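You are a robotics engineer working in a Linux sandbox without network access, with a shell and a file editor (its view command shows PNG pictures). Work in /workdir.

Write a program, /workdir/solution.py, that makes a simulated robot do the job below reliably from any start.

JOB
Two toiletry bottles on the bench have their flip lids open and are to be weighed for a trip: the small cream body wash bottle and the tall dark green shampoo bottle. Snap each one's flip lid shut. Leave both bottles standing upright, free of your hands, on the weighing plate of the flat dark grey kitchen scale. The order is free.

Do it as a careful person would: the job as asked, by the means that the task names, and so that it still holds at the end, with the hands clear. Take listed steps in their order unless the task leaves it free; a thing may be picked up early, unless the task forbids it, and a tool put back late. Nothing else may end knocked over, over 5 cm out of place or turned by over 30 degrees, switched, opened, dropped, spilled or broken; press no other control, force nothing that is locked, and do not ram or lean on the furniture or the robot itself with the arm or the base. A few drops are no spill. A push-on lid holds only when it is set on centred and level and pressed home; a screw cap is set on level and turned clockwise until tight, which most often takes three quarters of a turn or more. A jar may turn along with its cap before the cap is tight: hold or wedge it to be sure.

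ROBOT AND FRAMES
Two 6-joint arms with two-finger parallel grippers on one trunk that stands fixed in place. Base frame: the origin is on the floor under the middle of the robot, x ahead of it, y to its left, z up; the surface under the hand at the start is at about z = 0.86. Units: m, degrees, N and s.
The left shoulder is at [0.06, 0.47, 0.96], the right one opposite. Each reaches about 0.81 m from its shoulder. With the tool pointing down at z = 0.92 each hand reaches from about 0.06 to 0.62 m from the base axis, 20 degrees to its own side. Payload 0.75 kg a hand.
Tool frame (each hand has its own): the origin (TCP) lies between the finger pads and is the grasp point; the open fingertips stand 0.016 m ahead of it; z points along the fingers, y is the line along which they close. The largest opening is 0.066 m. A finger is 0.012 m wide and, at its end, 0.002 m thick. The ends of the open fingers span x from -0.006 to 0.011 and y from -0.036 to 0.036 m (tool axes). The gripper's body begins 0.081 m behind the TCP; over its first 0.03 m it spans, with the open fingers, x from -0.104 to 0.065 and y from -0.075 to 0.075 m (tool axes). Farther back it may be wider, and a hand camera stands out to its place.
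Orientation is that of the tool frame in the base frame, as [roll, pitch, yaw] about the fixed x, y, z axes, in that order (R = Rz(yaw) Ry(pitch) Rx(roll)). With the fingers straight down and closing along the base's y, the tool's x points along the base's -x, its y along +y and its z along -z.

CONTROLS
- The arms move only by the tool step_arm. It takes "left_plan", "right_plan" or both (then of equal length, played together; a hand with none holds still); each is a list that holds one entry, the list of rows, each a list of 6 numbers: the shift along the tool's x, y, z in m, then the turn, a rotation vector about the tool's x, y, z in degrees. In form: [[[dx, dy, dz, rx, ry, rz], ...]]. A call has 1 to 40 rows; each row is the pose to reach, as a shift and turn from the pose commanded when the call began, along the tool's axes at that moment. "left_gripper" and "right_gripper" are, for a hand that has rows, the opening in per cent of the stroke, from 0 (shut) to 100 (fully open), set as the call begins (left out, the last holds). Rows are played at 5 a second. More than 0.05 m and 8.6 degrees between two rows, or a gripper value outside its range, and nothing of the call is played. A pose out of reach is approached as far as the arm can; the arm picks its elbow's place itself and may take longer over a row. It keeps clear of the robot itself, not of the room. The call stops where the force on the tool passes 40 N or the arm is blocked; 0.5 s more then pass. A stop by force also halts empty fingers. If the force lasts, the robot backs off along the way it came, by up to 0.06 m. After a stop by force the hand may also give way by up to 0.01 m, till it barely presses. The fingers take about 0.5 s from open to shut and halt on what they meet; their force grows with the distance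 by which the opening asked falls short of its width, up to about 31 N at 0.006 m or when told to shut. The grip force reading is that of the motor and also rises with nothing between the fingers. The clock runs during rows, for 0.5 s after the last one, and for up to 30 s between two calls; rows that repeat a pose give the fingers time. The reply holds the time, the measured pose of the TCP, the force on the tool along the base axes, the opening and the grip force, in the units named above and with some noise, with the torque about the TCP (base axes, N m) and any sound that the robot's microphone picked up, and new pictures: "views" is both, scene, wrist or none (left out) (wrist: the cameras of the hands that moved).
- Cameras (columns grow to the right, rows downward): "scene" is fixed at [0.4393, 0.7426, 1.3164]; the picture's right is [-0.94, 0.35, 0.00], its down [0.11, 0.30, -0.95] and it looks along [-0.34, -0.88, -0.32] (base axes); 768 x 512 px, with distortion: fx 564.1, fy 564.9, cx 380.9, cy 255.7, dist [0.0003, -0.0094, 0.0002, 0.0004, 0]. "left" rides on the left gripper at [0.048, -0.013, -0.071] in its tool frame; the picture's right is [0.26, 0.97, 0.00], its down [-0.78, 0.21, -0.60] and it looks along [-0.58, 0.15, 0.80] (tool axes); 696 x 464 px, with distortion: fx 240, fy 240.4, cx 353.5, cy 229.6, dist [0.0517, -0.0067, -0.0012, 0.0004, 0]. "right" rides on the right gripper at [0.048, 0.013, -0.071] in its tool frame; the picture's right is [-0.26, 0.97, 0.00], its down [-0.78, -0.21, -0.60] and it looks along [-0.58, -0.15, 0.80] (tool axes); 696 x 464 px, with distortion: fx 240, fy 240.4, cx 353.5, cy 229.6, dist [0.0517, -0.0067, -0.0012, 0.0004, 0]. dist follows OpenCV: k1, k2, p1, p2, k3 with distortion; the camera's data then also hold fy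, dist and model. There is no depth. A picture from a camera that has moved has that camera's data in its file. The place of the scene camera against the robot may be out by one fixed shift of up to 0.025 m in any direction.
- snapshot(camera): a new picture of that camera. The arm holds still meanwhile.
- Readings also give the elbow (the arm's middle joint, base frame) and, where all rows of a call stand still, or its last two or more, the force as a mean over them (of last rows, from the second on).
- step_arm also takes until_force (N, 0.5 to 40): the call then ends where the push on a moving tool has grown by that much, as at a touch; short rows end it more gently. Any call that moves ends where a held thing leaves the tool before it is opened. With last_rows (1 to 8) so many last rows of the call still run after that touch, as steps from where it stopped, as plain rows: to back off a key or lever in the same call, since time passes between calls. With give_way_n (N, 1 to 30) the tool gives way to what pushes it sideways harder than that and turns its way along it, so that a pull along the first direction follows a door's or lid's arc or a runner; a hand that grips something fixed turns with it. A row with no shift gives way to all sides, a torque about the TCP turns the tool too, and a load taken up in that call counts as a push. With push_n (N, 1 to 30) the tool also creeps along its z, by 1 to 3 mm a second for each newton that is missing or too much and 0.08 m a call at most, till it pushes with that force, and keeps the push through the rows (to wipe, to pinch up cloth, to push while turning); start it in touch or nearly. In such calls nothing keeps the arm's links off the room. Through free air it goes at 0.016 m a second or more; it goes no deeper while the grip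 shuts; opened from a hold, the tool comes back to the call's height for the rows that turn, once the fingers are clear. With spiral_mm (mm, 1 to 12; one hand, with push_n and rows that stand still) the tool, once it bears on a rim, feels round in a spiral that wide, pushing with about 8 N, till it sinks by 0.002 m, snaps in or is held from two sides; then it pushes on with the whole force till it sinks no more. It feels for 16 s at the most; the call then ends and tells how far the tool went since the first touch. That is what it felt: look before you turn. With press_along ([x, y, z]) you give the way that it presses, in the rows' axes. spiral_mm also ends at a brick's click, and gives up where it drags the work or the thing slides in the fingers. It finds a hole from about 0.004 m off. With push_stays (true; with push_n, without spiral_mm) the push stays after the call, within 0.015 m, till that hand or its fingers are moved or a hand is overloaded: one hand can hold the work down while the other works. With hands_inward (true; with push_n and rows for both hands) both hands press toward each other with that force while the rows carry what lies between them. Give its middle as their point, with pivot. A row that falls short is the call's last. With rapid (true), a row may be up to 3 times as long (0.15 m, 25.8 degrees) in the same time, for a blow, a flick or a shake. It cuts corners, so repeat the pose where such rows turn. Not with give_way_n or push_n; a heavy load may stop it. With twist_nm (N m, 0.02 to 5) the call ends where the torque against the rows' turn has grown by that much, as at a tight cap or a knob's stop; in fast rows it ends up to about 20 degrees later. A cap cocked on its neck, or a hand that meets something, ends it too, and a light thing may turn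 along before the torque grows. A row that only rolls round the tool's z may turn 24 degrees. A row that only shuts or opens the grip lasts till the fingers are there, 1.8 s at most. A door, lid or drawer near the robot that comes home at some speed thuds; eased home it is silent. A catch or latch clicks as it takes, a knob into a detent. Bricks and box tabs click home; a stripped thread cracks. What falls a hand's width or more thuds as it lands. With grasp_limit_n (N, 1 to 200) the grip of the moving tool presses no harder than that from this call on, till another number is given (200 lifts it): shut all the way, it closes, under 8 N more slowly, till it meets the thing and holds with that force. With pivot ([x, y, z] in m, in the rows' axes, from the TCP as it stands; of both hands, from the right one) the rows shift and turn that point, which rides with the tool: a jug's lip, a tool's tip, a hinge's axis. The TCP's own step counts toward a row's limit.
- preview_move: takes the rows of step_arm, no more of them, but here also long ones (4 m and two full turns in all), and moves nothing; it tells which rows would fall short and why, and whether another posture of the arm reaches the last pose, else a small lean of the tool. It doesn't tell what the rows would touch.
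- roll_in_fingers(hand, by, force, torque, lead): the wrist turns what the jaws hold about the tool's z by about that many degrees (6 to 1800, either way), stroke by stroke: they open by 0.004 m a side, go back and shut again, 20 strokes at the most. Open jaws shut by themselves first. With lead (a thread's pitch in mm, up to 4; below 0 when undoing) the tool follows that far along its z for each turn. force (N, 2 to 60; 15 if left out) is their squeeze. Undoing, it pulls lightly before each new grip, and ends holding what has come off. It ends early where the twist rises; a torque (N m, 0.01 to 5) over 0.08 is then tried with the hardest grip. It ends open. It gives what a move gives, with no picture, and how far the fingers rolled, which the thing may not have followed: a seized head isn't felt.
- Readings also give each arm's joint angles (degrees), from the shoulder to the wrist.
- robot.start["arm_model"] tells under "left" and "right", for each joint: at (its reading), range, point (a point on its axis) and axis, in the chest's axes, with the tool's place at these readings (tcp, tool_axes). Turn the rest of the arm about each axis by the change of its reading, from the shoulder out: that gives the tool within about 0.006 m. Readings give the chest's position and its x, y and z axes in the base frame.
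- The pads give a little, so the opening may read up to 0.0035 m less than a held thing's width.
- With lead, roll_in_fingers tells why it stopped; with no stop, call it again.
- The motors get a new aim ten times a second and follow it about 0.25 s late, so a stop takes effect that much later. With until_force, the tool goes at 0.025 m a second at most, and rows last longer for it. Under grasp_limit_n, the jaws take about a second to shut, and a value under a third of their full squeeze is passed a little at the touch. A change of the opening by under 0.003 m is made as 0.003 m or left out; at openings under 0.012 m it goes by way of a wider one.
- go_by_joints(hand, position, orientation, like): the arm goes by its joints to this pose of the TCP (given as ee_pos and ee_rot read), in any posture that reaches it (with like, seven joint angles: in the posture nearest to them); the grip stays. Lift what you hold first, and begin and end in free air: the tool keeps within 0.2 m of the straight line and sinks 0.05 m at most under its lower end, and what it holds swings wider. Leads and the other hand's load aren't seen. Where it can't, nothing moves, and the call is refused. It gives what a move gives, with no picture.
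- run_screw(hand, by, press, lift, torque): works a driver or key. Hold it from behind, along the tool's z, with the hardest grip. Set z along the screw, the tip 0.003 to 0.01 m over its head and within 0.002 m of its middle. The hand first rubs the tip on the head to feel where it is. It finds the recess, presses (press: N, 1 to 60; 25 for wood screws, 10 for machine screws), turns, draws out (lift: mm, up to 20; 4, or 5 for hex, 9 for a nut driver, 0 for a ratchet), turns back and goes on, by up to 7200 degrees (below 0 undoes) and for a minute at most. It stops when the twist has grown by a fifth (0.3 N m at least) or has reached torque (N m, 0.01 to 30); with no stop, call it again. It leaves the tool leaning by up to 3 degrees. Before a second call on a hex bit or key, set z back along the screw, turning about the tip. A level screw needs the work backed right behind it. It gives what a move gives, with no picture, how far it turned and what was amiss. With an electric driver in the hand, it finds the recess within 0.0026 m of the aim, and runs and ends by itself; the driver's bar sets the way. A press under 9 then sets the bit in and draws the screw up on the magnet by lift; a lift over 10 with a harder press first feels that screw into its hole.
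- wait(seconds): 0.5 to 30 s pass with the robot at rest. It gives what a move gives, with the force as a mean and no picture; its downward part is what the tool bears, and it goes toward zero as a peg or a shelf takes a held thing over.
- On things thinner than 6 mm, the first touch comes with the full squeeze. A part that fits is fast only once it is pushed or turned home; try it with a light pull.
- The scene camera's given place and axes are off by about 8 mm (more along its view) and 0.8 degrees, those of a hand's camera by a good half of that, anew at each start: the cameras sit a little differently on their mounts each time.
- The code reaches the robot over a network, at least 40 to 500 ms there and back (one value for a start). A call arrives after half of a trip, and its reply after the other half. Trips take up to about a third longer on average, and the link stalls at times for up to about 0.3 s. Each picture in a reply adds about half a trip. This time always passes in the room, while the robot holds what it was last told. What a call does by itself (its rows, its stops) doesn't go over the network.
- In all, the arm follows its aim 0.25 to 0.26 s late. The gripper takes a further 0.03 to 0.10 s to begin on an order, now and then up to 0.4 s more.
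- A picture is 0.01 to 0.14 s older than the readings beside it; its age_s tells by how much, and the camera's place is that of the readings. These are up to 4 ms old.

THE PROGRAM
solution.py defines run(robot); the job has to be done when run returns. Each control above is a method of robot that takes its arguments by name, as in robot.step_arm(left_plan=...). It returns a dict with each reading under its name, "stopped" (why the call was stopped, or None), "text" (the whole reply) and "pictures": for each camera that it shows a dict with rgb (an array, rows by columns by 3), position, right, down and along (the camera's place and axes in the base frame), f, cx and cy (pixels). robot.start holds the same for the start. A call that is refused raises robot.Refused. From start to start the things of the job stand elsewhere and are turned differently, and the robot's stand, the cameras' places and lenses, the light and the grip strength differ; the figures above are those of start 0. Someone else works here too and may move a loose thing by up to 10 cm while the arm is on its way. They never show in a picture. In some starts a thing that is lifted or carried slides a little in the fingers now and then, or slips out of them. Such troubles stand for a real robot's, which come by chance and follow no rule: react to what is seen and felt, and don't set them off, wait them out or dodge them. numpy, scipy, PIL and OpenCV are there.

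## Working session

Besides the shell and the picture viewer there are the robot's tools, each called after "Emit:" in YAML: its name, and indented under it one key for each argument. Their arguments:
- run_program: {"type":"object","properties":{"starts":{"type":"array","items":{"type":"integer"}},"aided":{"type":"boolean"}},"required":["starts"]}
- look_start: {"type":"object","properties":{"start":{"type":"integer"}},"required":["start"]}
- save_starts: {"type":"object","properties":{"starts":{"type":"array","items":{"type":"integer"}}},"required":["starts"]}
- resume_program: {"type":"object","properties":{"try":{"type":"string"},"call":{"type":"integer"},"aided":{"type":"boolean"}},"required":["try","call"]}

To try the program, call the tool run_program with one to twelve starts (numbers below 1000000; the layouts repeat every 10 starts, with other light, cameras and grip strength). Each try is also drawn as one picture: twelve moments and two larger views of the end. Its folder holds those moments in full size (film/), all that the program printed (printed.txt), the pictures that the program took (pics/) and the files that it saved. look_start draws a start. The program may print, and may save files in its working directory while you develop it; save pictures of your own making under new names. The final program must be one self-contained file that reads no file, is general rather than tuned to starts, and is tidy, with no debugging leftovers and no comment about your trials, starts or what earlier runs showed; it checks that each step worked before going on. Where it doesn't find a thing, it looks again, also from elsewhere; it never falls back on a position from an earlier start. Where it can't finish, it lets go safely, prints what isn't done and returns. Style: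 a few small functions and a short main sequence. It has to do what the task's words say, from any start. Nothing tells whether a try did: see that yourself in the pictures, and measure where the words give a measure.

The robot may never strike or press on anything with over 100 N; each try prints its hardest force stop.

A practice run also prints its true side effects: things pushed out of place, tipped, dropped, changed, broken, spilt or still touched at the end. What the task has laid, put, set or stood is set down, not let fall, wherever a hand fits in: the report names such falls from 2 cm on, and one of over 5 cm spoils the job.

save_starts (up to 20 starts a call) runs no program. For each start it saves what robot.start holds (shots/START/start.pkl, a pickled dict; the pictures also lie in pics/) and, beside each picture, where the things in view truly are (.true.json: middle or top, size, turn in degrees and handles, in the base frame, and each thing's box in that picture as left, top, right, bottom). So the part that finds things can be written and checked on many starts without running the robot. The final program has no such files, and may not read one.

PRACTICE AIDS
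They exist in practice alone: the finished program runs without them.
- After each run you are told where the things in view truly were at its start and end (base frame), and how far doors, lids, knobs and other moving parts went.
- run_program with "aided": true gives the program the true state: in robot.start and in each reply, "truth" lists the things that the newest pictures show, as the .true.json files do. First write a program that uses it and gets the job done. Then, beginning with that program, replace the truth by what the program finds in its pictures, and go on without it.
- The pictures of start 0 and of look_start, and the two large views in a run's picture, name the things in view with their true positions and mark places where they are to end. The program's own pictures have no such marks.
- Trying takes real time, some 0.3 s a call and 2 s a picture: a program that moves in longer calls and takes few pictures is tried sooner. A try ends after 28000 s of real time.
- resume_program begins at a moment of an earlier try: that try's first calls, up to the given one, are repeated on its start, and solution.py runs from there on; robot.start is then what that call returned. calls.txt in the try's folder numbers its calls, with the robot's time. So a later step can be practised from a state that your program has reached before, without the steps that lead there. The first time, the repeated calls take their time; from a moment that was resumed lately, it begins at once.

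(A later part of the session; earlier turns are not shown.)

Emit:
run_program:
  starts: [10,11,12,13,14,15,16,17,18,19]
  aided: true

```text
start 10: the program ran to its end; ended at 167 s after 115 calls; force stops 0; side effects: none; picture: runs/007_start10/film.png
truly, at the start (base frame, m): body wash bottle flip lid middle [0.314, 0.333, 1.002], turned to 110.0 degrees (shut 0.0, open 150.0); body wash bottle middle [0.32, 0.31, 0.923], turned 15.0 degrees; kitchen scale pan top [0.35, 0.072, 0.878], turned 180.0 degrees; shampoo bottle flip lid middle [0.334, -0.097, 1.072], turned to 110.0 degrees (shut 0.0, open 150.0); shampoo bottle middle [0.327, -0.074, 0.958], turned -162.0 degrees; kitchen scale tare button middle [0.295, 0.176, 0.879], slid to -0.0 (shut 0.0, open 0.002); kitchen scale middle [0.35, 0.09, 0.869], turned 180.0 degrees; clothespin middle [0.483, -0.371, 0.869], turned -89.0 degrees; clothespin jaw middle [0.503, -0.372, 0.869], turned to -0.0 degrees (shut 0.0, open 14.0); clothespin middle [0.511, -0.375, 0.869], turned -88.0 degrees; clothespin jaw middle [0.531, -0.367, 0.869], turned to -0.0 degrees (shut 0.0, open 14.0); clothespin jaw middle [0.475, -0.277, 0.869], turned to -0.0 degrees (shut 0.0, open 14.0); clothespin middle [0.539, -0.37, 0.869], turned -87.0 degrees; clothespin middle [0.483, -0.28, 0.869], turned -86.0 degrees; peg tray middle [0.53, -0.325, 0.872], turned -90.0 degrees; clothespin jaw middle [0.559, -0.37, 0.869], turned to -0.0 degrees (shut 0.0, open 14.0)
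truly, at the end (base frame, m): body wash bottle flip lid middle [0.377, 0.099, 1.009], turned to -0.0 degrees (shut 0.0, open 150.0); body wash bottle middle [0.377, 0.1, 0.941], turned -6.0 degrees; kitchen scale pan top [0.35, 0.072, 0.878], turned 180.0 degrees; shampoo bottle flip lid middle [0.311, 0.048, 1.079], turned to -0.0 degrees (shut 0.0, open 150.0); shampoo bottle middle [0.312, 0.047, 0.976], turned -161.0 degrees; kitchen scale tare button middle [0.295, 0.176, 0.879], slid to -0.0 (shut 0.0, open 0.002)
truly, parts that move: body wash bottle flip lid turns from 0 (shut) to 150 (open) degrees: 110 at the start, 0 to 110 on the way, -0 at the end; shampoo bottle flip lid turns from 0 (shut) to 150 (open) degrees: 110 at the start, 0 to 110 on the way, -0 at the end; kitchen scale tare button slides from 0 (shut) to 2 (open) mm: -0 at the start, -0 to -0 on the way, -0 at the end; clothespin jaw turns from 0 (shut) to 14 (open) degrees: -0 at the start, -0 to -0 on the way, -0 at the end; clothespin jaw turns from 0 (shut) to 14 (open) degrees: -0 at the start, -0 to -0 on the way, -0 at the end; clothespin jaw turns from 0 (shut) to 14 (open) degrees: -0 at the start, -0 to -0 on the way, -0 at the end; clothespin jaw turns from 0 (shut) to 14 (open) degrees: -0 at the start, -0 to -0 on the way, -0 at the end; clothespin jaw turns from 0 (shut) to 14 (open) degrees: -0 at the start, -0 to -0 on the way, -0 at the end

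start 11: the program ran to its end; ended at 203 s after 114 calls; force stops 0; side effects: none; picture: runs/007_start11/film.png
truly, at the start (base frame, m): body wash bottle flip lid middle [0.353, 0.393, 1.002], turned to 110.0 degrees (shut 0.0, open 150.0); body wash bottle middle [0.331, 0.402, 0.923], turned -111.0 degrees; kitchen scale pan top [0.4, 0.122, 0.878], turned 180.0 degrees; shampoo bottle flip lid middle [0.341, -0.058, 1.072], turned to 110.0 degrees (shut 0.0, open 150.0); shampoo bottle middle [0.365, -0.058, 0.958], turned 89.0 degrees; kitchen scale tare button middle [0.345, 0.226, 0.879], slid to -0.0 (shut 0.0, open 0.002); kitchen scale middle [0.4, 0.14, 0.869], turned 180.0 degrees; clothespin middle [0.533, -0.321, 0.869], turned -89.0 degrees; clothespin jaw middle [0.553, -0.322, 0.869], turned to -0.0 degrees (shut 0.0, open 14.0); clothespin middle [0.561, -0.325, 0.869], turned -88.0 degrees; clothespin jaw middle [0.581, -0.317, 0.869], turned to -0.0 degrees (shut 0.0, open 14.0); clothespin middle [0.589, -0.32, 0.869], turned -87.0 degrees; clothespin middle [0.533, -0.23, 0.869], turned -86.0 degrees; clothespin jaw middle [0.609, -0.32, 0.869], turned to -0.0 degrees (shut 0.0, open 14.0); peg tray middle [0.58, -0.275, 0.872], turned -90.0 degrees
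truly, at the end (base frame, m): body wash bottle flip lid middle [0.429, 0.153, 1.009], turned to -0.0 degrees (shut 0.0, open 150.0); body wash bottle middle [0.429, 0.152, 0.941], turned -135.0 degrees; kitchen scale pan top [0.4, 0.122, 0.878], turned 180.0 degrees; shampoo bottle flip lid middle [0.375, 0.086, 1.079], turned to -0.0 degrees (shut 0.0, open 150.0); shampoo bottle middle [0.374, 0.086, 0.976], turned 94.0 degrees
truly, parts that move: body wash bottle flip lid turns from 0 (shut) to 150 (open) degrees: 110 at the start, -0 to 110 on the way, -0 at the end; shampoo bottle flip lid turns from 0 (shut) to 150 (open) degrees: 110 at the start, 0 to 110 on the way, -0 at the end; kitchen scale tare button slides from 0 (shut) to 2 (open) mm: -0 at the start, -0 to -0 on the way, -0 at the end; clothespin jaw turns from 0 (shut) to 14 (open) degrees: -0 at the start, -0 to -0 on the way, -0 at the end; clothespin jaw turns from 0 (shut) to 14 (open) degrees: -0 at the start, -0 to -0 on the way, -0 at the end; clothespin jaw turns from 0 (shut) to 14 (open) degrees: -0 at the start, -0 to -0 on the way, -0 at the end; middle bench drawer slides from 0 (shut) to 360 (open) mm: 0 at the start, 0 to 0 on the way, 0 at the end; clothespin jaw turns from 0 (shut) to 14 (open) degrees: -0 at the start, -0 to -0 on the way, -0 at the end

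start 12: the program ran to its end; ended at 177 s after 114 calls; force stops 0; side effects: none; picture: runs/007_start12/film.png
truly, at the start (base frame, m): body wash bottle flip lid middle [0.403, 0.31, 1.002], turned to 110.0 degrees (shut 0.0, open 150.0); body wash bottle middle [0.379, 0.313, 0.923], turned -97.0 degrees; kitchen scale pan top [0.4, 0.072, 0.878], turned 180.0 degrees; shampoo bottle flip lid middle [0.354, -0.094, 1.072], turned to 110.0 degrees (shut 0.0, open 150.0); shampoo bottle middle [0.338, -0.076, 0.958], turned -138.0 degrees; kitchen scale tare button middle [0.345, 0.176, 0.879], slid to -0.0 (shut 0.0, open 0.002); kitchen scale middle [0.4, 0.09, 0.869], turned 180.0 degrees; clothespin middle [0.533, -0.371, 0.869], turned -89.0 degrees; clothespin jaw middle [0.553, -0.372, 0.869], turned to -0.0 degrees (shut 0.0, open 14.0); clothespin middle [0.561, -0.375, 0.869], turned -88.0 degrees; clothespin jaw middle [0.525, -0.277, 0.869], turned to -0.0 degrees (shut 0.0, open 14.0); clothespin jaw middle [0.581, -0.367, 0.869], turned to -0.0 degrees (shut 0.0, open 14.0); clothespin middle [0.533, -0.28, 0.869], turned -86.0 degrees; clothespin middle [0.589, -0.37, 0.869], turned -87.0 degrees; peg tray middle [0.58, -0.325, 0.872], turned -90.0 degrees; clothespin jaw middle [0.553, -0.272, 0.869], turned to -0.0 degrees (shut 0.0, open 14.0)
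truly, at the end (base frame, m): body wash bottle flip lid middle [0.428, 0.105, 1.009], turned to -0.0 degrees (shut 0.0, open 150.0); body wash bottle middle [0.429, 0.105, 0.941], turned -104.0 degrees; kitchen scale pan top [0.4, 0.072, 0.878], turned -180.0 degrees; shampoo bottle flip lid middle [0.366, 0.047, 1.079], turned to -0.0 degrees (shut 0.0, open 150.0); shampoo bottle middle [0.366, 0.047, 0.976], turned -129.0 degrees; kitchen scale tare button middle [0.345, 0.176, 0.879], slid to -0.0 (shut 0.0, open 0.002)
truly, parts that move: body wash bottle flip lid turns from 0 (shut) to 150 (open) degrees: 110 at the start, 0 to 110 on the way, -0 at the end; shampoo bottle flip lid turns from 0 (shut) to 150 (open) degrees: 110 at the start, 0 to 110 on the way, -0 at the end; kitchen scale tare button slides from 0 (shut) to 2 (open) mm: -0 at the start, -0 to -0 on the way, -0 at the end; clothespin jaw turns from 0 (shut) to 14 (open) degrees: -0 at the start, -0 to -0 on the way, -0 at the end; clothespin jaw turns from 0 (shut) to 14 (open) degrees: -0 at the start, -0 to -0 on the way, -0 at the end; clothespin jaw turns from 0 (shut) to 14 (open) degrees: -0 at the start, -0 to -0 on the way, -0 at the end; clothespin jaw turns from 0 (shut) to 14 (open) degrees: -0 at the start, -0 to -0 on the way, -0 at the end; clothespin jaw turns from 0 (shut) to 14 (open) degrees: -0 at the start, -0 to -0 on the way, -0 at the end

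start 13: the program ran to its end; ended at 179 s after 113 calls; force stops 0; side effects: none; picture: runs/007_start13/film.png
truly, at the start (base frame, m): body wash bottle flip lid middle [0.389, 0.384, 1.002], turned to 110.0 degrees (shut 0.0, open 150.0); body wash bottle middle [0.413, 0.382, 0.923], turned 85.0 degrees; kitchen scale pan top [0.4, 0.172, 0.878], turned 180.0 degrees; shampoo bottle flip lid middle [0.386, -0.117, 1.072], turned to 110.0 degrees (shut 0.0, open 150.0); shampoo bottle middle [0.408, -0.108, 0.958], turned 112.0 degrees; kitchen scale tare button middle [0.345, 0.276, 0.879], slid to -0.0 (shut 0.0, open 0.002); kitchen scale middle [0.4, 0.19, 0.869], turned 180.0 degrees; clothespin jaw middle [0.525, -0.268, 0.869], turned to -0.0 degrees (shut 0.0, open 14.0); clothespin middle [0.533, -0.271, 0.869], turned -89.0 degrees; clothespin jaw middle [0.553, -0.272, 0.869], turned to -0.0 degrees (shut 0.0, open 14.0); clothespin middle [0.561, -0.275, 0.869], turned -88.0 degrees
truly, at the end (base frame, m): body wash bottle flip lid middle [0.426, 0.189, 1.009], turned to -0.0 degrees (shut 0.0, open 150.0); body wash bottle middle [0.425, 0.189, 0.941], turned 68.0 degrees; kitchen scale pan top [0.4, 0.172, 0.878], turned 180.0 degrees; shampoo bottle flip lid middle [0.398, 0.121, 1.079], turned to -0.0 degrees (shut 0.0, open 150.0); shampoo bottle middle [0.398, 0.121, 0.976], turned 115.0 degrees; kitchen scale tare button middle [0.345, 0.276, 0.879], slid to -0.0 (shut 0.0, open 0.002); kitchen scale middle [0.4, 0.19, 0.869], turned 180.0 degrees
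truly, parts that move: body wash bottle flip lid turns from 0 (shut) to 150 (open) degrees: 110 at the start, 0 to 110 on the way, -0 at the end; shampoo bottle flip lid turns from 0 (shut) to 150 (open) degrees: 110 at the start, -0 to 110 on the way, -0 at the end; kitchen scale tare button slides from 0 (shut) to 2 (open) mm: -0 at the start, -0 to -0 on the way, -0 at the end; clothespin jaw turns from 0 (shut) to 14 (open) degrees: -0 at the start, -0 to -0 on the way, -0 at the end; clothespin jaw turns from 0 (shut) to 14 (open) degrees: -0 at the start, -0 to -0 on the way, -0 at the end; clothespin jaw turns from 0 (shut) to 14 (open) degrees: -0 at the start, -0 to -0 on the way, -0 at the end; clothespin jaw turns from 0 (shut) to 14 (open) degrees: -0 at the start, -0 to -0 on the way, -0 at the end; clothespin jaw turns from 0 (shut) to 14 (open) degrees: -0 at the start, -0 to -0 on the way, -0 at the end

start 14: the program ran to its end; ended at 214 s after 120 calls; force stops 0; side effects: none; picture: runs/007_start14/film.png
truly, at the start (base frame, m): body wash bottle flip lid middle [0.322, 0.362, 1.002], turned to 110.0 degrees (shut 0.0, open 150.0); body wash bottle middle [0.315, 0.339, 0.923], turned -17.0 degrees; kitchen scale pan top [0.35, 0.022, 0.878], turned 180.0 degrees; shampoo bottle flip lid middle [0.355, -0.142, 1.072], turned to 110.0 degrees (shut 0.0, open 150.0); shampoo bottle middle [0.359, -0.166, 0.958], turned 10.0 degrees; kitchen scale tare button middle [0.295, 0.126, 0.879], slid to -0.0 (shut 0.0, open 0.002); clothespin jaw middle [0.475, -0.418, 0.869], turned to -0.0 degrees (shut 0.0, open 14.0); clothespin middle [0.483, -0.421, 0.869], turned -89.0 degrees; clothespin jaw middle [0.503, -0.422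, 0.869], turned to -0.0 degrees (shut 0.0, open 14.0); clothespin middle [0.511, -0.425, 0.869], turned -88.0 degrees; kitchen scale middle [0.35, 0.04, 0.869], turned 180.0 degrees; clothespin middle [0.483, -0.33, 0.869], turned -86.0 degrees; clothespin jaw middle [0.531, -0.417, 0.869], turned to -0.0 degrees (shut 0.0, open 14.0); clothespin middle [0.539, -0.42, 0.869], turned -87.0 degrees; clothespin jaw middle [0.503, -0.322, 0.869], turned to -0.0 degrees (shut 0.0, open 14.0); peg tray middle [0.53, -0.375, 0.872], turned -90.0 degrees
truly, at the end (base frame, m): body wash bottle flip lid middle [0.368, 0.056, 1.017], turned to 32.4 degrees (shut 0.0, open 150.0); body wash bottle middle [0.366, 0.054, 0.941], turned -48.0 degrees; kitchen scale pan top [0.35, 0.022, 0.878], turned 180.0 degrees; shampoo bottle flip lid middle [0.334, -0.012, 1.079], turned to 0.0 degrees (shut 0.0, open 150.0); shampoo bottle middle [0.334, -0.012, 0.976], turned 44.0 degrees; kitchen scale tare button middle [0.295, 0.126, 0.879], slid to -0.0 (shut 0.0, open 0.002)
truly, parts that move: body wash bottle flip lid turns from 0 (shut) to 150 (open) degrees: 110 at the start, -0 to 110 on the way, 32.4 at the end; shampoo bottle flip lid turns from 0 (shut) to 150 (open) degrees: 110 at the start, -0 to 110 on the way, 0 at the end; kitchen scale tare button slides from 0 (shut) to 2 (open) mm: -0 at the start, -0 to -0 on the way, -0 at the end; clothespin jaw turns from 0 (shut) to 14 (open) degrees: -0 at the start, -0 to -0 on the way, -0 at the end; clothespin jaw turns from 0 (shut) to 14 (open) degrees: -0 at the start, -0 to -0 on the way, -0 at the end; clothespin jaw turns from 0 (shut) to 14 (open) degrees: -0 at the start, -0 to -0 on the way, -0 at the end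; clothespin jaw turns from 0 (shut) to 14 (open) degrees: -0 at the start, -0 to -0 on the way, -0 at the end; clothespin jaw turns from 0 (shut) to 14 (open) degrees: -0 at the start, -0 to -0 on the way, -0 at the end

start 15: the program ran to its end; ended at 195 s after 114 calls; force stops 0; side effects: none; picture: runs/007_start15/film.png
truly, at the start (base frame, m): body wash bottle flip lid middle [0.471, 0.261, 1.002], turned to 110.0 degrees (shut 0.0, open 150.0); body wash bottle middle [0.447, 0.256, 0.923], turned -79.0 degrees; kitchen scale pan top [0.4, 0.072, 0.878], turned 180.0 degrees; shampoo bottle flip lid middle [0.299, -0.214, 1.072], turned to 110.0 degrees (shut 0.0, open 150.0); shampoo bottle middle [0.321, -0.204, 0.958], turned 115.0 degrees; clothespin middle [0.533, -0.371, 0.869], turned -89.0 degrees; clothespin jaw middle [0.553, -0.372, 0.869], turned to -0.0 degrees (shut 0.0, open 14.0); clothespin middle [0.561, -0.375, 0.869], turned -88.0 degrees; clothespin jaw middle [0.581, -0.367, 0.869], turned to -0.0 degrees (shut 0.0, open 14.0); clothespin middle [0.589, -0.37, 0.869], turned -87.0 degrees; peg tray middle [0.58, -0.325, 0.872], turned -90.0 degrees; clothespin jaw middle [0.609, -0.37, 0.869], turned to -0.0 degrees (shut 0.0, open 14.0); clothespin middle [0.617, -0.374, 0.869], turned -94.0 degrees; rechargeable battery middle [0.56, 0.66, 0.889], turned -90.0 degrees; rechargeable battery middle [0.56, 0.693, 0.889], turned -90.0 degrees; rechargeable battery middle [0.56, 0.627, 0.889], turned -90.0 degrees
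truly, at the end (base frame, m): body wash bottle flip lid middle [0.427, 0.096, 1.009], turned to -0.0 degrees (shut 0.0, open 150.0); body wash bottle middle [0.427, 0.096, 0.941], turned -99.0 degrees; kitchen scale pan top [0.4, 0.072, 0.878], turned 180.0 degrees; shampoo bottle flip lid middle [0.394, 0.016, 1.079], turned to -0.0 degrees (shut 0.0, open 150.0); shampoo bottle middle [0.394, 0.016, 0.976], turned 133.0 degrees
truly, parts that move: body wash bottle flip lid turns from 0 (shut) to 150 (open) degrees: 110 at the start, -0 to 110 on the way, -0 at the end; shampoo bottle flip lid turns from 0 (shut) to 150 (open) degrees: 110 at the start, 0 to 110 on the way, -0 at the end; clothespin jaw turns from 0 (shut) to 14 (open) degrees: -0 at the start, -0 to -0 on the way, -0 at the end; clothespin jaw turns from 0 (shut) to 14 (open) degrees: -0 at the start, -0 to -0 on the way, -0 at the end; clothespin jaw turns from 0 (shut) to 14 (open) degrees: -0 at the start, -0 to -0 on the way, -0 at the end; kitchen scale tare button slides from 0 (shut) to 2 (open) mm: -0 at the start, -0 to -0 on the way, -0 at the end; clothespin jaw turns from 0 (shut) to 14 (open) degrees: -0 at the start, -0 to -0 on the way, -0 at the end; clothespin jaw turns from 0 (shut) to 14 (open) degrees: -0 at the start, -0 to -0 on the way, -0 at the end

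start 16: the program ran to its end; ended at 186 s after 118 calls; force stops 0; side effects: none; picture: runs/007_start16/film.png
truly, at the start (base frame, m): body wash bottle flip lid middle [0.524, 0.271, 1.002], turned to 110.0 degrees (shut 0.0, open 150.0); body wash bottle middle [0.527, 0.295, 0.923], turned 172.0 degrees; kitchen scale pan top [0.55, 0.022, 0.878], turned 180.0 degrees; shampoo bottle flip lid middle [0.608, -0.28, 1.072], turned to 110.0 degrees (shut 0.0, open 150.0); shampoo bottle middle [0.595, -0.3, 0.958], turned -33.0 degrees
truly, at the end (base frame, m): body wash bottle flip lid middle [0.587, 0.055, 1.009], turned to -0.0 degrees (shut 0.0, open 150.0); body wash bottle middle [0.587, 0.054, 0.941], turned 155.0 degrees; kitchen scale pan top [0.55, 0.022, 0.878], turned 180.0 degrees; shampoo bottle flip lid middle [0.523, -0.01, 1.079], turned to 0.0 degrees (shut 0.0, open 150.0); shampoo bottle middle [0.523, -0.01, 0.976], turned 10.0 degrees
truly, parts that move: body wash bottle flip lid turns from 0 (shut) to 150 (open) degrees: 110 at the start, -0 to 110 on the way, -0 at the end; shampoo bottle flip lid turns from 0 (shut) to 150 (open) degrees: 110 at the start, -0 to 110 on the way, 0 at the end; kitchen scale tare button slides from 0 (shut) to 2 (open) mm: -0 at the start, -0 to -0 on the way, -0 at the end; middle bench drawer slides from 0 (shut) to 360 (open) mm: 0 at the start, 0 to 0 on the way, 0 at the end; clothespin jaw turns from 0 (shut) to 14 (open) degrees: -0 at the start, -0 to -0 on the way, -0 at the end; clothespin jaw turns from 0 (shut) to 14 (open) degrees: -0 at the start, -0 to -0 on the way, -0 at the end; clothespin jaw turns from 0 (shut) to 14 (open) degrees: -0 at the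 start, -0 to -0 on the way, -0 at the end; clothespin jaw turns from 0 (shut) to 14 (open) degrees: -0 at the start, -0 to -0 on the way, -0 at the end

start 17: the program ran to its end; ended at 170 s after 115 calls; force stops 0; side effects: none; picture: runs/007_start17/film.png
truly, at the start (base frame, m): body wash bottle flip lid middle [0.454, 0.334, 1.002], turned to 110.0 degrees (shut 0.0, open 150.0); body wash bottle middle [0.443, 0.312, 0.923], turned -26.0 degrees; kitchen scale pan top [0.45, 0.072, 0.878], turned 180.0 degrees; shampoo bottle flip lid middle [0.474, -0.036, 1.072], turned to 110.0 degrees (shut 0.0, open 150.0); shampoo bottle middle [0.473, -0.06, 0.958], turned -2.0 degrees; kitchen scale tare button middle [0.395, 0.176, 0.879], slid to -0.0 (shut 0.0, open 0.002); kitchen scale middle [0.45, 0.09, 0.869], turned 180.0 degrees; clothespin jaw middle [0.575, -0.368, 0.869], turned to -0.0 degrees (shut 0.0, open 14.0); clothespin middle [0.583, -0.371, 0.869], turned -89.0 degrees; clothespin jaw middle [0.603, -0.372, 0.869], turned to -0.0 degrees (shut 0.0, open 14.0); clothespin middle [0.611, -0.375, 0.869], turned -88.0 degrees; clothespin jaw middle [0.575, -0.277, 0.869], turned to -0.0 degrees (shut 0.0, open 14.0); clothespin middle [0.583, -0.28, 0.869], turned -86.0 degrees
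truly, at the end (base frame, m): body wash bottle flip lid middle [0.468, 0.092, 1.019], turned to 38.0 degrees (shut 0.0, open 150.0); body wash bottle middle [0.465, 0.088, 0.941], turned -45.0 degrees; kitchen scale pan top [0.45, 0.072, 0.878], turned -180.0 degrees; shampoo bottle flip lid middle [0.423, 0.013, 1.079], turned to -0.0 degrees (shut 0.0, open 150.0); shampoo bottle middle [0.422, 0.014, 0.976], turned 16.0 degrees; kitchen scale tare button middle [0.395, 0.176, 0.879], slid to -0.0 (shut 0.0, open 0.002)
truly, parts that move: body wash bottle flip lid turns from 0 (shut) to 150 (open) degrees: 110 at the start, 0 to 110 on the way, 38 at the end; shampoo bottle flip lid turns from 0 (shut) to 150 (open) degrees: 110 at the start, -0 to 110 on the way, -0 at the end; kitchen scale tare button slides from 0 (shut) to 2 (open) mm: -0 at the start, -0 to -0 on the way, -0 at the end; clothespin jaw turns from 0 (shut) to 14 (open) degrees: -0 at the start, -0 to -0 on the way, -0 at the end; clothespin jaw turns from 0 (shut) to 14 (open) degrees: -0 at the start, -0 to -0 on the way, -0 at the end; clothespin jaw turns from 0 (shut) to 14 (open) degrees: -0 at the start, -0 to -0 on the way, -0 at the end; clothespin jaw turns from 0 (shut) to 14 (open) degrees: -0 at the start, -0 to -0 on the way, -0 at the end; clothespin jaw turns from 0 (shut) to 14 (open) degrees: -0 at the start, -0 to -0 on the way, -0 at the end

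start 18: the program ran to its end; ended at 173 s after 121 calls; force stops 1, the hardest at 40 N; side effects: none; picture: runs/007_start18/film.png
truly, at the start (base frame, m): body wash bottle flip lid middle [0.459, 0.1, 1.002], turned to 110.0 degrees (shut 0.0, open 150.0); body wash bottle middle [0.469, 0.122, 0.923], turned 154.0 degrees; kitchen scale pan top [0.5, -0.128, 0.878], turned 180.0 degrees; shampoo bottle flip lid middle [0.464, -0.315, 1.072], turned to 110.0 degrees (shut 0.0, open 150.0); shampoo bottle middle [0.467, -0.291, 0.958], turned 174.0 degrees; kitchen scale tare button middle [0.445, -0.024, 0.879], slid to -0.0 (shut 0.0, open 0.002); kitchen scale middle [0.5, -0.11, 0.869], turned 180.0 degrees
truly, at the end (base frame, m): body wash bottle flip lid middle [0.521, -0.126, 1.013], turned to 143.8 degrees (shut 0.0, open 150.0); body wash bottle middle [0.529, -0.097, 0.941], turned 164.0 degrees; kitchen scale pan top [0.5, -0.128, 0.878], turned 180.0 degrees; shampoo bottle flip lid middle [0.47, -0.155, 1.079], turned to 0.1 degrees (shut 0.0, open 150.0); shampoo bottle middle [0.47, -0.156, 0.976], turned -171.0 degrees
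truly, parts that move: body wash bottle flip lid turns from 0 (shut) to 150 (open) degrees: 110 at the start, 110 to 150 on the way, 143.8 at the end; shampoo bottle flip lid turns from 0 (shut) to 150 (open) degrees: 110 at the start, 0 to 110 on the way, 0.1 at the end; kitchen scale tare button slides from 0 (shut) to 2 (open) mm: -0 at the start, -0 to -0 on the way, -0 at the end; clothespin jaw turns from 0 (shut) to 14 (open) degrees: -0 at the start, -0 to -0 on the way, -0 at the end; clothespin jaw turns from 0 (shut) to 14 (open) degrees: -0 at the start, -0 to -0 on the way, -0 at the end; clothespin jaw turns from 0 (shut) to 14 (open) degrees: -0 at the start, -0 to -0 on the way, -0 at the end

start 19: the program ran to its end; ended at 231 s after 115 calls; force stops 0; side effects: none; picture: runs/007_start19/film.png
truly, at the start (base frame, m): body wash bottle flip lid middle [0.501, 0.257, 1.002], turned to 110.0 degrees (shut 0.0, open 150.0); body wash bottle middle [0.522, 0.269, 0.923], turned 121.0 degrees; kitchen scale pan top [0.5, 0.072, 0.878], turned 180.0 degrees; shampoo bottle flip lid middle [0.512, -0.226, 1.072], turned to 110.0 degrees (shut 0.0, open 150.0); shampoo bottle middle [0.512, -0.202, 0.958], turned -180.0 degrees; clothespin jaw middle [0.625, -0.368, 0.869], turned to -0.0 degrees (shut 0.0, open 14.0)
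truly, at the end (base frame, m): body wash bottle flip lid middle [0.531, 0.105, 1.009], turned to -0.0 degrees (shut 0.0, open 150.0); body wash bottle middle [0.53, 0.104, 0.941], turned 105.0 degrees; kitchen scale pan top [0.5, 0.072, 0.878], turned 180.0 degrees; shampoo bottle flip lid middle [0.466, 0.047, 1.079], turned to 0.0 degrees (shut 0.0, open 150.0); shampoo bottle middle [0.466, 0.047, 0.976], turned -159.0 degrees
truly, parts that move: body wash bottle flip lid turns from 0 (shut) to 150 (open) degrees: 110 at the start, -0 to 110 on the way, -0 at the end; shampoo bottle flip lid turns from 0 (shut) to 150 (open) degrees: 110 at the start, -0 to 110 on the way, 0 at the end; clothespin jaw turns from 0 (shut) to 14 (open) degrees: -0 at the start, -0 to -0 on the way, -0 at the end; kitchen scale tare button slides from 0 (shut) to 2 (open) mm: -0 at the start, -0 to -0 on the way, -0 at the end; clothespin jaw turns from 0 (shut) to 14 (open) degrees: -0 at the start, -0 to -0 on the way, -0 at the end; clothespin jaw turns from 0 (shut) to 14 (open) degrees: -0 at the start, -0 to -0 on the way, -0 at the end; clothespin jaw turns from 0 (shut) to 14 (open) degrees: -0 at the start, -0 to -0 on the way, -0 at the end; clothespin jaw turns from 0 (shut) to 14 (open) degrees: -0 at the start, -0 to -0 on the way, -0 at the end
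```

```bash
cd /workdir; ls; ls dev runs | head -80; cat dev/p_head.py dev/p_arm.py
```

```text
dev
pics
runs
shots
solution.py
start0
dev:
an4.py
base.py
cut.sh
e1.py
e2.py
e3.py
e4.py
e5.py
kin.py
p_arm.py
p_head.py
plt.py
sc0.png
sc1.png
sc2.png
summ.py
vis.py
w.png
z.png

runs:
002_start0
003_start0
004_start0
005_start0
005_start11
005_start22
006_start0
007_start10
007_start11
007_start12
007_start13
007_start14
007_start15
007_start16
007_start17
007_start18
007_start19
import numpy as np
import cv2
from scipy.spatial.transform import Rotation

UP = np.array([0.0, 0.0, 1.0])
BENCH_Z = 0.86
TIP = 0.016
STROKE = 0.066


def unit(v):
    return v / np.linalg.norm(v, axis=-1, keepdims=True)


def level(v):
    return np.asarray(v) * [1, 1, 0]


def turn(rotvec):
    return Rotation.from_rotvec(rotvec).as_matrix()


def heading(angle):
    return np.stack([np.cos(angle), np.sin(angle), 0 * angle], -1)


def tool_axes(azimuth, pitch, roll=0.0):
    """Tool frames whose fingers point along azimuth, pitch below level (radians)."""
    angles = np.stack(np.broadcast_arrays(azimuth, np.pi / 2 + pitch, roll), -1)
    return Rotation.from_euler("ZYZ", angles).as_matrix()


class Arm:
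    """One arm, moved to absolute poses with the joints' dead band fed forward."""

    def __init__(self, robot, side):
        self.robot, self.side, self.reading = robot, side, robot.start
        model = robot.start["arm_model"][side]
        points = np.array(model["point"])
        self.shoulder = points[1] + robot.start["chest position"]
        self.upper = np.linalg.norm(points[3] - points[1])
        self.fore = np.linalg.norm(points[5] - points[3])
        self.hand = np.linalg.norm(model["tcp"] - points[5])
        self.slack = np.zeros(3)

    @property
    def pos(self):
        return np.array(self.reading[self.side + "_ee_pos"])

    @property
    def axes(self):
        return Rotation.from_euler("xyz", self.reading[self.side + "_ee_rot"], degrees=True).as_matrix()

    @property
    def width(self):
        return self.reading[self.side + "_width"]

    def azimuth(self, point):
        return np.arctan2(*(point - self.shoulder)[1::-1])

    def posture(self, pos, axes):
        """Base, shoulder and elbow angles for tool poses, and the wrist's offset from the shoulder."""
        wrist = pos - self.hand * axes[..., 2] - self.shoulder
        span = np.linalg.norm(wrist, axis=-1)
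        corner = lambda a, b: np.arccos(np.clip((span**2 + a * a - b * b) / (2 * span * a), -1, 1))
        rise, drop = corner(self.upper, self.fore), corner(self.fore, self.upper)
        base = np.arctan2(wrist[..., 1], wrist[..., 0])
        return np.stack([base, -np.arcsin(wrist[..., 2] / span) - rise, rise + drop], -1), wrist

    def strain(self, pos, axes):
        """Zero for easy poses, growing toward the edge of reach and the wrist's limits."""
        q, wrist = self.posture(pos, axes)
        span, reach = np.linalg.norm(wrist, axis=-1), np.linalg.norm(wrist[..., :2], axis=-1)
        slope = (q[..., 1] + q[..., 2])[..., None]
        forearm = heading(q[..., 0]) * np.cos(slope) - UP * np.sin(slope)
        below = -heading(q[..., 0]) * np.sin(slope) - UP * np.cos(slope)
        bend = np.degrees(np.arctan2((axes[..., 2] * below).sum(-1), (axes[..., 2] * forearm).sum(-1)))
        excess = [(span - (self.upper + self.fore - 0.04)) / 0.015, (0.17 - reach) / 0.03,
                  (25 - bend) / 10, (bend - 108) / 6]
        return sum(np.maximum(e, 0) ** 2 for e in excess)

    def lead(self, pos, axes, slack):
        """The command under which friction and sag leave the tool at this pose."""
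        q, wrist = self.posture(pos, axes)
        far = np.hypot(*wrist[:2]) - 0.35
        lag = np.radians(slack * [0.13, 0.9 + 2.0 * far, 0.42] + [0, -0.7 - 3.3 * far, 0])
        across = np.cross(UP, heading(q[0]))
        elbow = self.shoulder + self.upper * turn(across * q[1]) @ heading(q[0])
        for point, axis, angle in ((elbow, across, lag[2]), (self.shoulder, across, lag[1]),
                                   (self.shoulder, UP, lag[0])):
            rot = turn(axis * angle)
            pos, axes = point + rot @ (pos - point), rot @ axes
        return pos, axes

    def play(self, poses, opening=None, **options):
        """Runs through tool poses, one a row, in a single call."""
        start_pos, start_axes = self.lead(self.pos, self.axes, self.slack)
        rows, last = [], self.posture(self.pos, self.axes)[0]
        for pos, axes in poses:
            q = self.posture(pos, axes)[0]
            self.slack, last = np.clip(self.slack + np.degrees(q - last) / 0.1, -1, 1), q
            pos, axes = self.lead(pos, axes, self.slack)
            spin = Rotation.from_matrix(start_axes.T @ axes).as_rotvec(degrees=True)
            rows.append(np.r_[start_axes.T @ (pos - start_pos), spin].tolist())
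        options[self.side + "_plan"] = [rows]
        if opening is not None:
            options[self.side + "_gripper"] = float(np.clip(100 * opening / STROKE, 0, 100))
        self.reading = self.robot.step_arm(**options)
        return self.reading

    def move(self, pos, axes=None, speed=0.12, **options):
        """Goes to a pose in a straight line, easing in and out; False if the move was stopped."""
        start_pos, start_axes = self.pos, self.axes
        spin = np.zeros(3) if axes is None else Rotation.from_matrix(axes @ start_axes.T).as_rotvec()
        seconds = max(np.linalg.norm(pos - start_pos) / speed, np.linalg.norm(spin) / 0.6)
        shares = (1 - np.cos(np.linspace(0, np.pi, int(8 * seconds) + 3)[1:])) / 2
        poses = [(start_pos + s * (pos - start_pos), turn(s * spin) @ start_axes) for s in shares]
        for first in range(0, len(poses), 40):
            if self.play(poses[first:first + 40], **options)["stopped"]:
                return False
        return True

    def settle(self, pos, axes, tolerance=0.002, **options):
        """Moves to a pose and corrects what is left."""
        for _ in range(3):
            if not self.move(pos, axes, **options):
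                return False
            if np.linalg.norm(self.pos - pos) < tolerance:
                break
        return True

    def grip(self, opening, rows=4, **options):
        """Sets the fingers while the arm holds still."""
        options[self.side + "_plan"] = [[[0.0] * 6] * rows]
        options[self.side + "_gripper"] = float(np.clip(100 * opening / STROKE, 0, 100))
        self.reading = self.robot.step_arm(**options)
        return self.reading
```

```bash
cd /workdir; cat dev/e5.py; cat dev/vis.py dev/plt.py
```

```text
import pickle
LOG=[]
import sys
_f=open('log.txt','w')
_p=print
def print(*a): _p(*a,file=_f,flush=True)
def truth(r,name):
    for t in r['truth']:
        if t['name']==name: return t
class Job:
    def __init__(s,robot): s.robot=robot; s.T={t['name']:t for t in robot.start['truth']}; s.shot('start',None,robot.start)
    def shot(s,tag,arm,r=None,cam=None):
        if r is None: r=s.robot.snapshot(camera=cam or arm.side)
        s.T.update({t['name']:t for t in r['truth']})
        LOG.append(dict(tag=tag,side=arm and arm.side,pictures=r['pictures'],truth=dict(s.T),pos=arm and arm.pos,axes=arm and arm.axes,width=arm and arm.width))
    def say(s,tag,arm,name,want=None):
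        r=arm.reading; s.T.update({t['name']:t for t in r['truth']}); b=s.T[name]; l=s.T[name+' flip lid']
        extra=[x for x in r['text'].split('\n') if not x.startswith(('left','right','chest','clock','stops so'))]
        print(tag,'t',r['clock'],'err',None if want is None else np.round((arm.pos-want)*1000,1),'z',arm.pos[2],'F',r[arm.side+'_ft_force'],'w',arm.width,'|',b['centre'],'tilt',b['tilt'],'yaw',b['yaw'],'lid',l['now'],extra or '')
    def cap(s,name):
        t=s.T[name]; cap=np.array(t['centre']); cap[2]=t['foot_top_z'][1]
        return cap,heading(np.radians(t['yaw']+90))
def grid(*ranges):
    return [np.radians(g.ravel()) for g in np.meshgrid(*ranges)]
def view_pose(arm,target,distance,offset):
    pitch,=grid(np.arange(30,76,2.5)); axes=tool_axes(arm.azimuth(target)+np.radians(offset),pitch)
    ray=axes@unit(np.array([-0.33,0.1 if arm.side=='left' else -0.1,0.94]))
    pos=target-distance*ray-axes@np.array([0.048,-0.013 if arm.side=='left' else 0.013,-0.071])
    i=np.argmin(arm.strain(pos,axes)-pitch*3); return pos[i],axes[i]
def pinch_pose(arm,cap,b):
    off,pitch,roll=grid(np.arange(-80,81,5),np.arange(30,91,5),np.arange(-90,91,5))
    axes=tool_axes(arm.azimuth(cap)+off,pitch,roll)
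    m=axes[...,1]*np.sign(axes[...,1]@b)[:,None]
    lean=np.degrees(np.arcsin(m[:,2])); skew=np.degrees(np.arccos(np.clip(unit(level(m))@b,-1,1)))
    back=0.024*(m@b)+0.015*m[:,2]+0.003*np.abs(m@(0.94*b+0.34*UP))+0.0165*np.sqrt(1-(m@(0.94*b+0.34*UP))**2)
    pos=cap+m*(back+0.008-0.033)[:,None]-0.002*axes[...,2]
    cost=((lean-8)/6)**2+(skew/20)**2+(np.degrees(off)/45)**2+((np.degrees(pitch)-55)/20)**2+(np.degrees(roll)/60)**2+arm.strain(pos,axes)+arm.strain(pos-0.06*axes[...,2],axes)
    i=np.argmin(cost); print('pinch off,pitch,roll',np.degrees([off[i],pitch[i],roll[i]]).round(),'lean',lean[i].round(),'skew',skew[i].round(),'back',back[i].round(4),'cost',cost[i].round(1))
    return pos[i],axes[i],m[i]
def run(robot):
  try:
    J=Job(robot); L,R=Arm(robot,'left'),Arm(robot,'right')
    for pitch in (75,58):
        for arm,sg in ((L,1),(R,-1)):
            arm.move(np.array([0.27,0.27*sg,1.28]),tool_axes(np.radians(-15*sg),np.radians(pitch))); J.shot('lookout',arm)
    pan=np.array(J.T['kitchen scale pan']['top'])
    for arm,name,sg in ((L,'body wash bottle',1),(R,'shampoo bottle',-1)):
        home=arm.pos,arm.axes
        cap,b=J.cap(name)
        for dist,off in ((0.24,-15),(0.2,20)):
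            p,A=view_pose(arm,cap,dist,off); arm.move(p,A); J.shot('mid',arm); J.say('mid',arm,name,p); cap,b=J.cap(name)
        p,A,m=pinch_pose(arm,cap,b); z=A[:,2]
        arm.move(p-0.07*z+0.02*UP,A); J.shot('pre',arm); J.say('pre',arm,name,p-0.07*z+0.02*UP)
        if np.linalg.norm(J.cap(name)[0]-cap)>0.003:
            print('MOVED'); cap,b=J.cap(name); p,A,m=pinch_pose(arm,cap,b); z=A[:,2]; arm.move(p-0.07*z+0.02*UP,A)
        arm.move(p-0.05*z,A); J.shot('pre2',arm); J.say('pre2',arm,name,p-0.05*z)
        arm.settle(p,A,speed=0.04); J.shot('in',arm); J.say('in',arm,name,p)
        p2=p-m*((p-cap)@m-0.002)
        for k,w in enumerate((0.056,0.046,0.038,0.033)):
            q=p+(p2-p)*min(1,(k+1)/3); arm.move(q,A,opening=w); J.say('pinch',arm,name,q)
        J.shot('pinched',arm)
        arm.grip(0.066); arm.move(p2-0.05*z,A,speed=0.05); J.shot('out',arm); J.say('out',arm,name,p2-0.05*z)
        cap,b=J.cap(name); tcp=lambda x,h: cap+b*x+UP*h-z*TIP
        arm.move(tcp(0.042,0.05),A,opening=0); arm.settle(tcp(0.04,0.026),A,speed=0.04); J.say('behind',arm,name,tcp(0.04,0.026))
        for x,h in ((0.02,0.026),(0.006,0.024),(-0.003,0.017)):
            arm.move(tcp(x,h),A,speed=0.03); J.say('sweep',arm,name,tcp(x,h))
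        for k in range(5):
            if J.T[name+' flip lid']['now']<1: break
            q=tcp(-0.004,0); q[2]=arm.pos[2]-0.004; arm.move(q,A,speed=0.02); J.say('press',arm,name,tcp(-0.004,0.006))
            if 'click' in arm.reading['text'] or arm.reading['stopped']: break
        J.shot('pressed',arm)
        arm.move(arm.pos+0.045*UP,A,speed=0.04); J.say('up',arm,name); cap,b=J.cap(name)
        for off in (0,25*sg):
            p,A=view_pose(arm,pan+0.03*heading(arm.azimuth(pan)),0.36,off); arm.move(arm.pos+0.05*UP); arm.move(p,A); J.shot('scale',arm)
        pan=np.array(J.T['kitchen scale pan']['top'])
        for attempt in range(3):
            cap,b=J.cap(name)
            if J.T[name]['tilt']>10: print('TIPPED'); return
            spot=pan+sg*np.array([0.028,0.03,0]); spot[2]+=cap[2]-BENCH_Z
            pitch,=grid(np.arange(20,56,2.5)); A1=tool_axes(arm.azimuth(cap),pitch); A2=tool_axes(arm.azimuth(spot),pitch)
            i=np.argmin(arm.strain(cap,A1)+arm.strain(spot+0.01*UP,A2)+((np.degrees(pitch)-45)/15)**2); A1,A2=A1[i],A2[i]; print('carry pitch',np.degrees(pitch[i]))
            g=cap-0.007*UP-0.003*A1[:,2]
            arm.move(g-0.06*A1[:,2]+0.04*UP,A1,opening=0.066); arm.move(g-0.05*A1[:,2]+0.01*UP,A1); J.shot('pregrasp',arm); J.say('pregrasp',arm,name)
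            arm.settle(g,A1,speed=0.04); arm.grip(0); J.say('grasp',arm,name,g)
            ok=arm.move(g+0.033*UP,A1,speed=0.04); J.shot('lifted',arm); J.say('lift',arm,name,g+0.033*UP)
            g2=spot-0.007*UP-0.003*A2[:,2]
            if ok: ok=arm.move(g2+0.015*UP,A2,speed=0.06); J.say('carry',arm,name,g2+0.015*UP); J.shot('carried',arm); J.shot('carried',None,cam='scene')
            if ok and arm.width>0.01: break
            arm.grip(0.066); arm.move(arm.pos+0.06*UP); J.shot('lost',arm); J.shot('lost',None,cam='scene'); J.say('lost',arm,name)
        for h in (0.01,0.005,0,-0.003):
            arm.move(g2+h*UP,A2,speed=0.02); J.say('lower',arm,name,g2+h*UP)
        arm.grip(0.066); J.say('open',arm,name)
        arm.move(g2-0.06*A2[:,2]+0.02*UP,A2,speed=0.05); J.shot('placed',arm); J.say('back',arm,name)
        p,A=view_pose(arm,spot,0.26,0); arm.move(p,A); J.shot('check',arm)
        arm.move(*home); J.shot('home',arm)
    J.shot('end',None,cam='scene')
  finally:
    pickle.dump(LOG,open('log.pkl','wb'))
import numpy as np, cv2, json, pickle
def proj(c,P):
    P=np.asarray(P,float); M=np.array([c['right'],c['down'],c['along']])
    q=(P-np.asarray(c['position']))@M.T
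    x,y=q[...,0]/q[...,2],q[...,1]/q[...,2]; k1,k2,p1,p2,k3=c['dist']; r2=x*x+y*y
    s=1+k1*r2+k2*r2*r2+k3*r2**3
    return np.stack([c['f']*(x*s+2*p1*x*y+p2*(r2+2*x*x))+c['cx'],c['fy']*(y*s+p1*(r2+2*y*y)+2*p2*x*y)+c['cy']],-1)
def circ(c,r,n=40,u=(1,0,0),v=(0,1,0)):
    a=np.linspace(0,2*np.pi,n)[:,None]; return np.asarray(c)+r*(np.cos(a)*np.asarray(u)+np.sin(a)*np.asarray(v))
def draw(im,c,P,col=(255,0,255),s=1):
    uv=(proj(c,P)+.5)*s-.5
    if np.abs(uv).max()<1e4: cv2.polylines(im,[np.int32(uv*16)],False,col,1,cv2.LINE_AA,4)
def overlay(c,T):
    im=c['rgb'][...,::-1].copy()
    for t in T:
        if t['name'] in('body wash bottle','shampoo bottle'):
            p=np.array(t['centre']); p[2]=t['foot_top_z'][1]; draw(im,c,circ(p,.014))
        if t['name']=='kitchen scale':
            p=np.array(t['centre']);p[2]=.878
            draw(im,c,p+np.array([[1,1,0],[1,-1,0],[-1,-1,0],[-1,1,0],[1,1,0]])*[.085,.11,0])
    return im
import numpy as np, cv2
COL=[(200,60,0),(0,120,255),(0,160,0),(0,0,200),(160,0,160),(120,120,0),(0,0,0)]
def panel(series,title='',w=270,h=210):
    im=np.full((h,w,3),255,np.uint8); X=np.concatenate([s[0] for s in series]);Y=np.concatenate([s[1] for s in series])
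    x0,x1,y0,y1=X.min(),X.max()+1e-9,Y.min(),Y.max()+1e-9
    f=lambda x,y:(int(10+(x-x0)/(x1-x0)*(w-20)),int(h-18-(y-y0)/(y1-y0)*(h-36)))
    cv2.line(im,f(x0,0),f(x1,0),(200,)*3);cv2.line(im,f(0,y0),f(0,y1),(200,)*3)
    for i,(x,y) in enumerate(series):
        for a,b in zip(x,y): cv2.circle(im,f(a,b),1,COL[i%7],-1)
    cv2.putText(im,f'{title} y[{y0:.3g},{y1:.3g}]',(2,12),0,.42,(0,0,0));cv2.putText(im,f'x[{x0:.3g},{x1:.3g}]',(2,h-3),0,.42,(0,0,0)); cv2.rectangle(im,(0,0),(w-1,h-1),(0,0,0))
    return im
def grid(ims,n):
    ims=list(ims); ims+=[ims[0]*0]*(-len(ims)%n)
    return np.vstack([np.hstack(ims[i:i+n]) for i in range(0,len(ims),n)])
```

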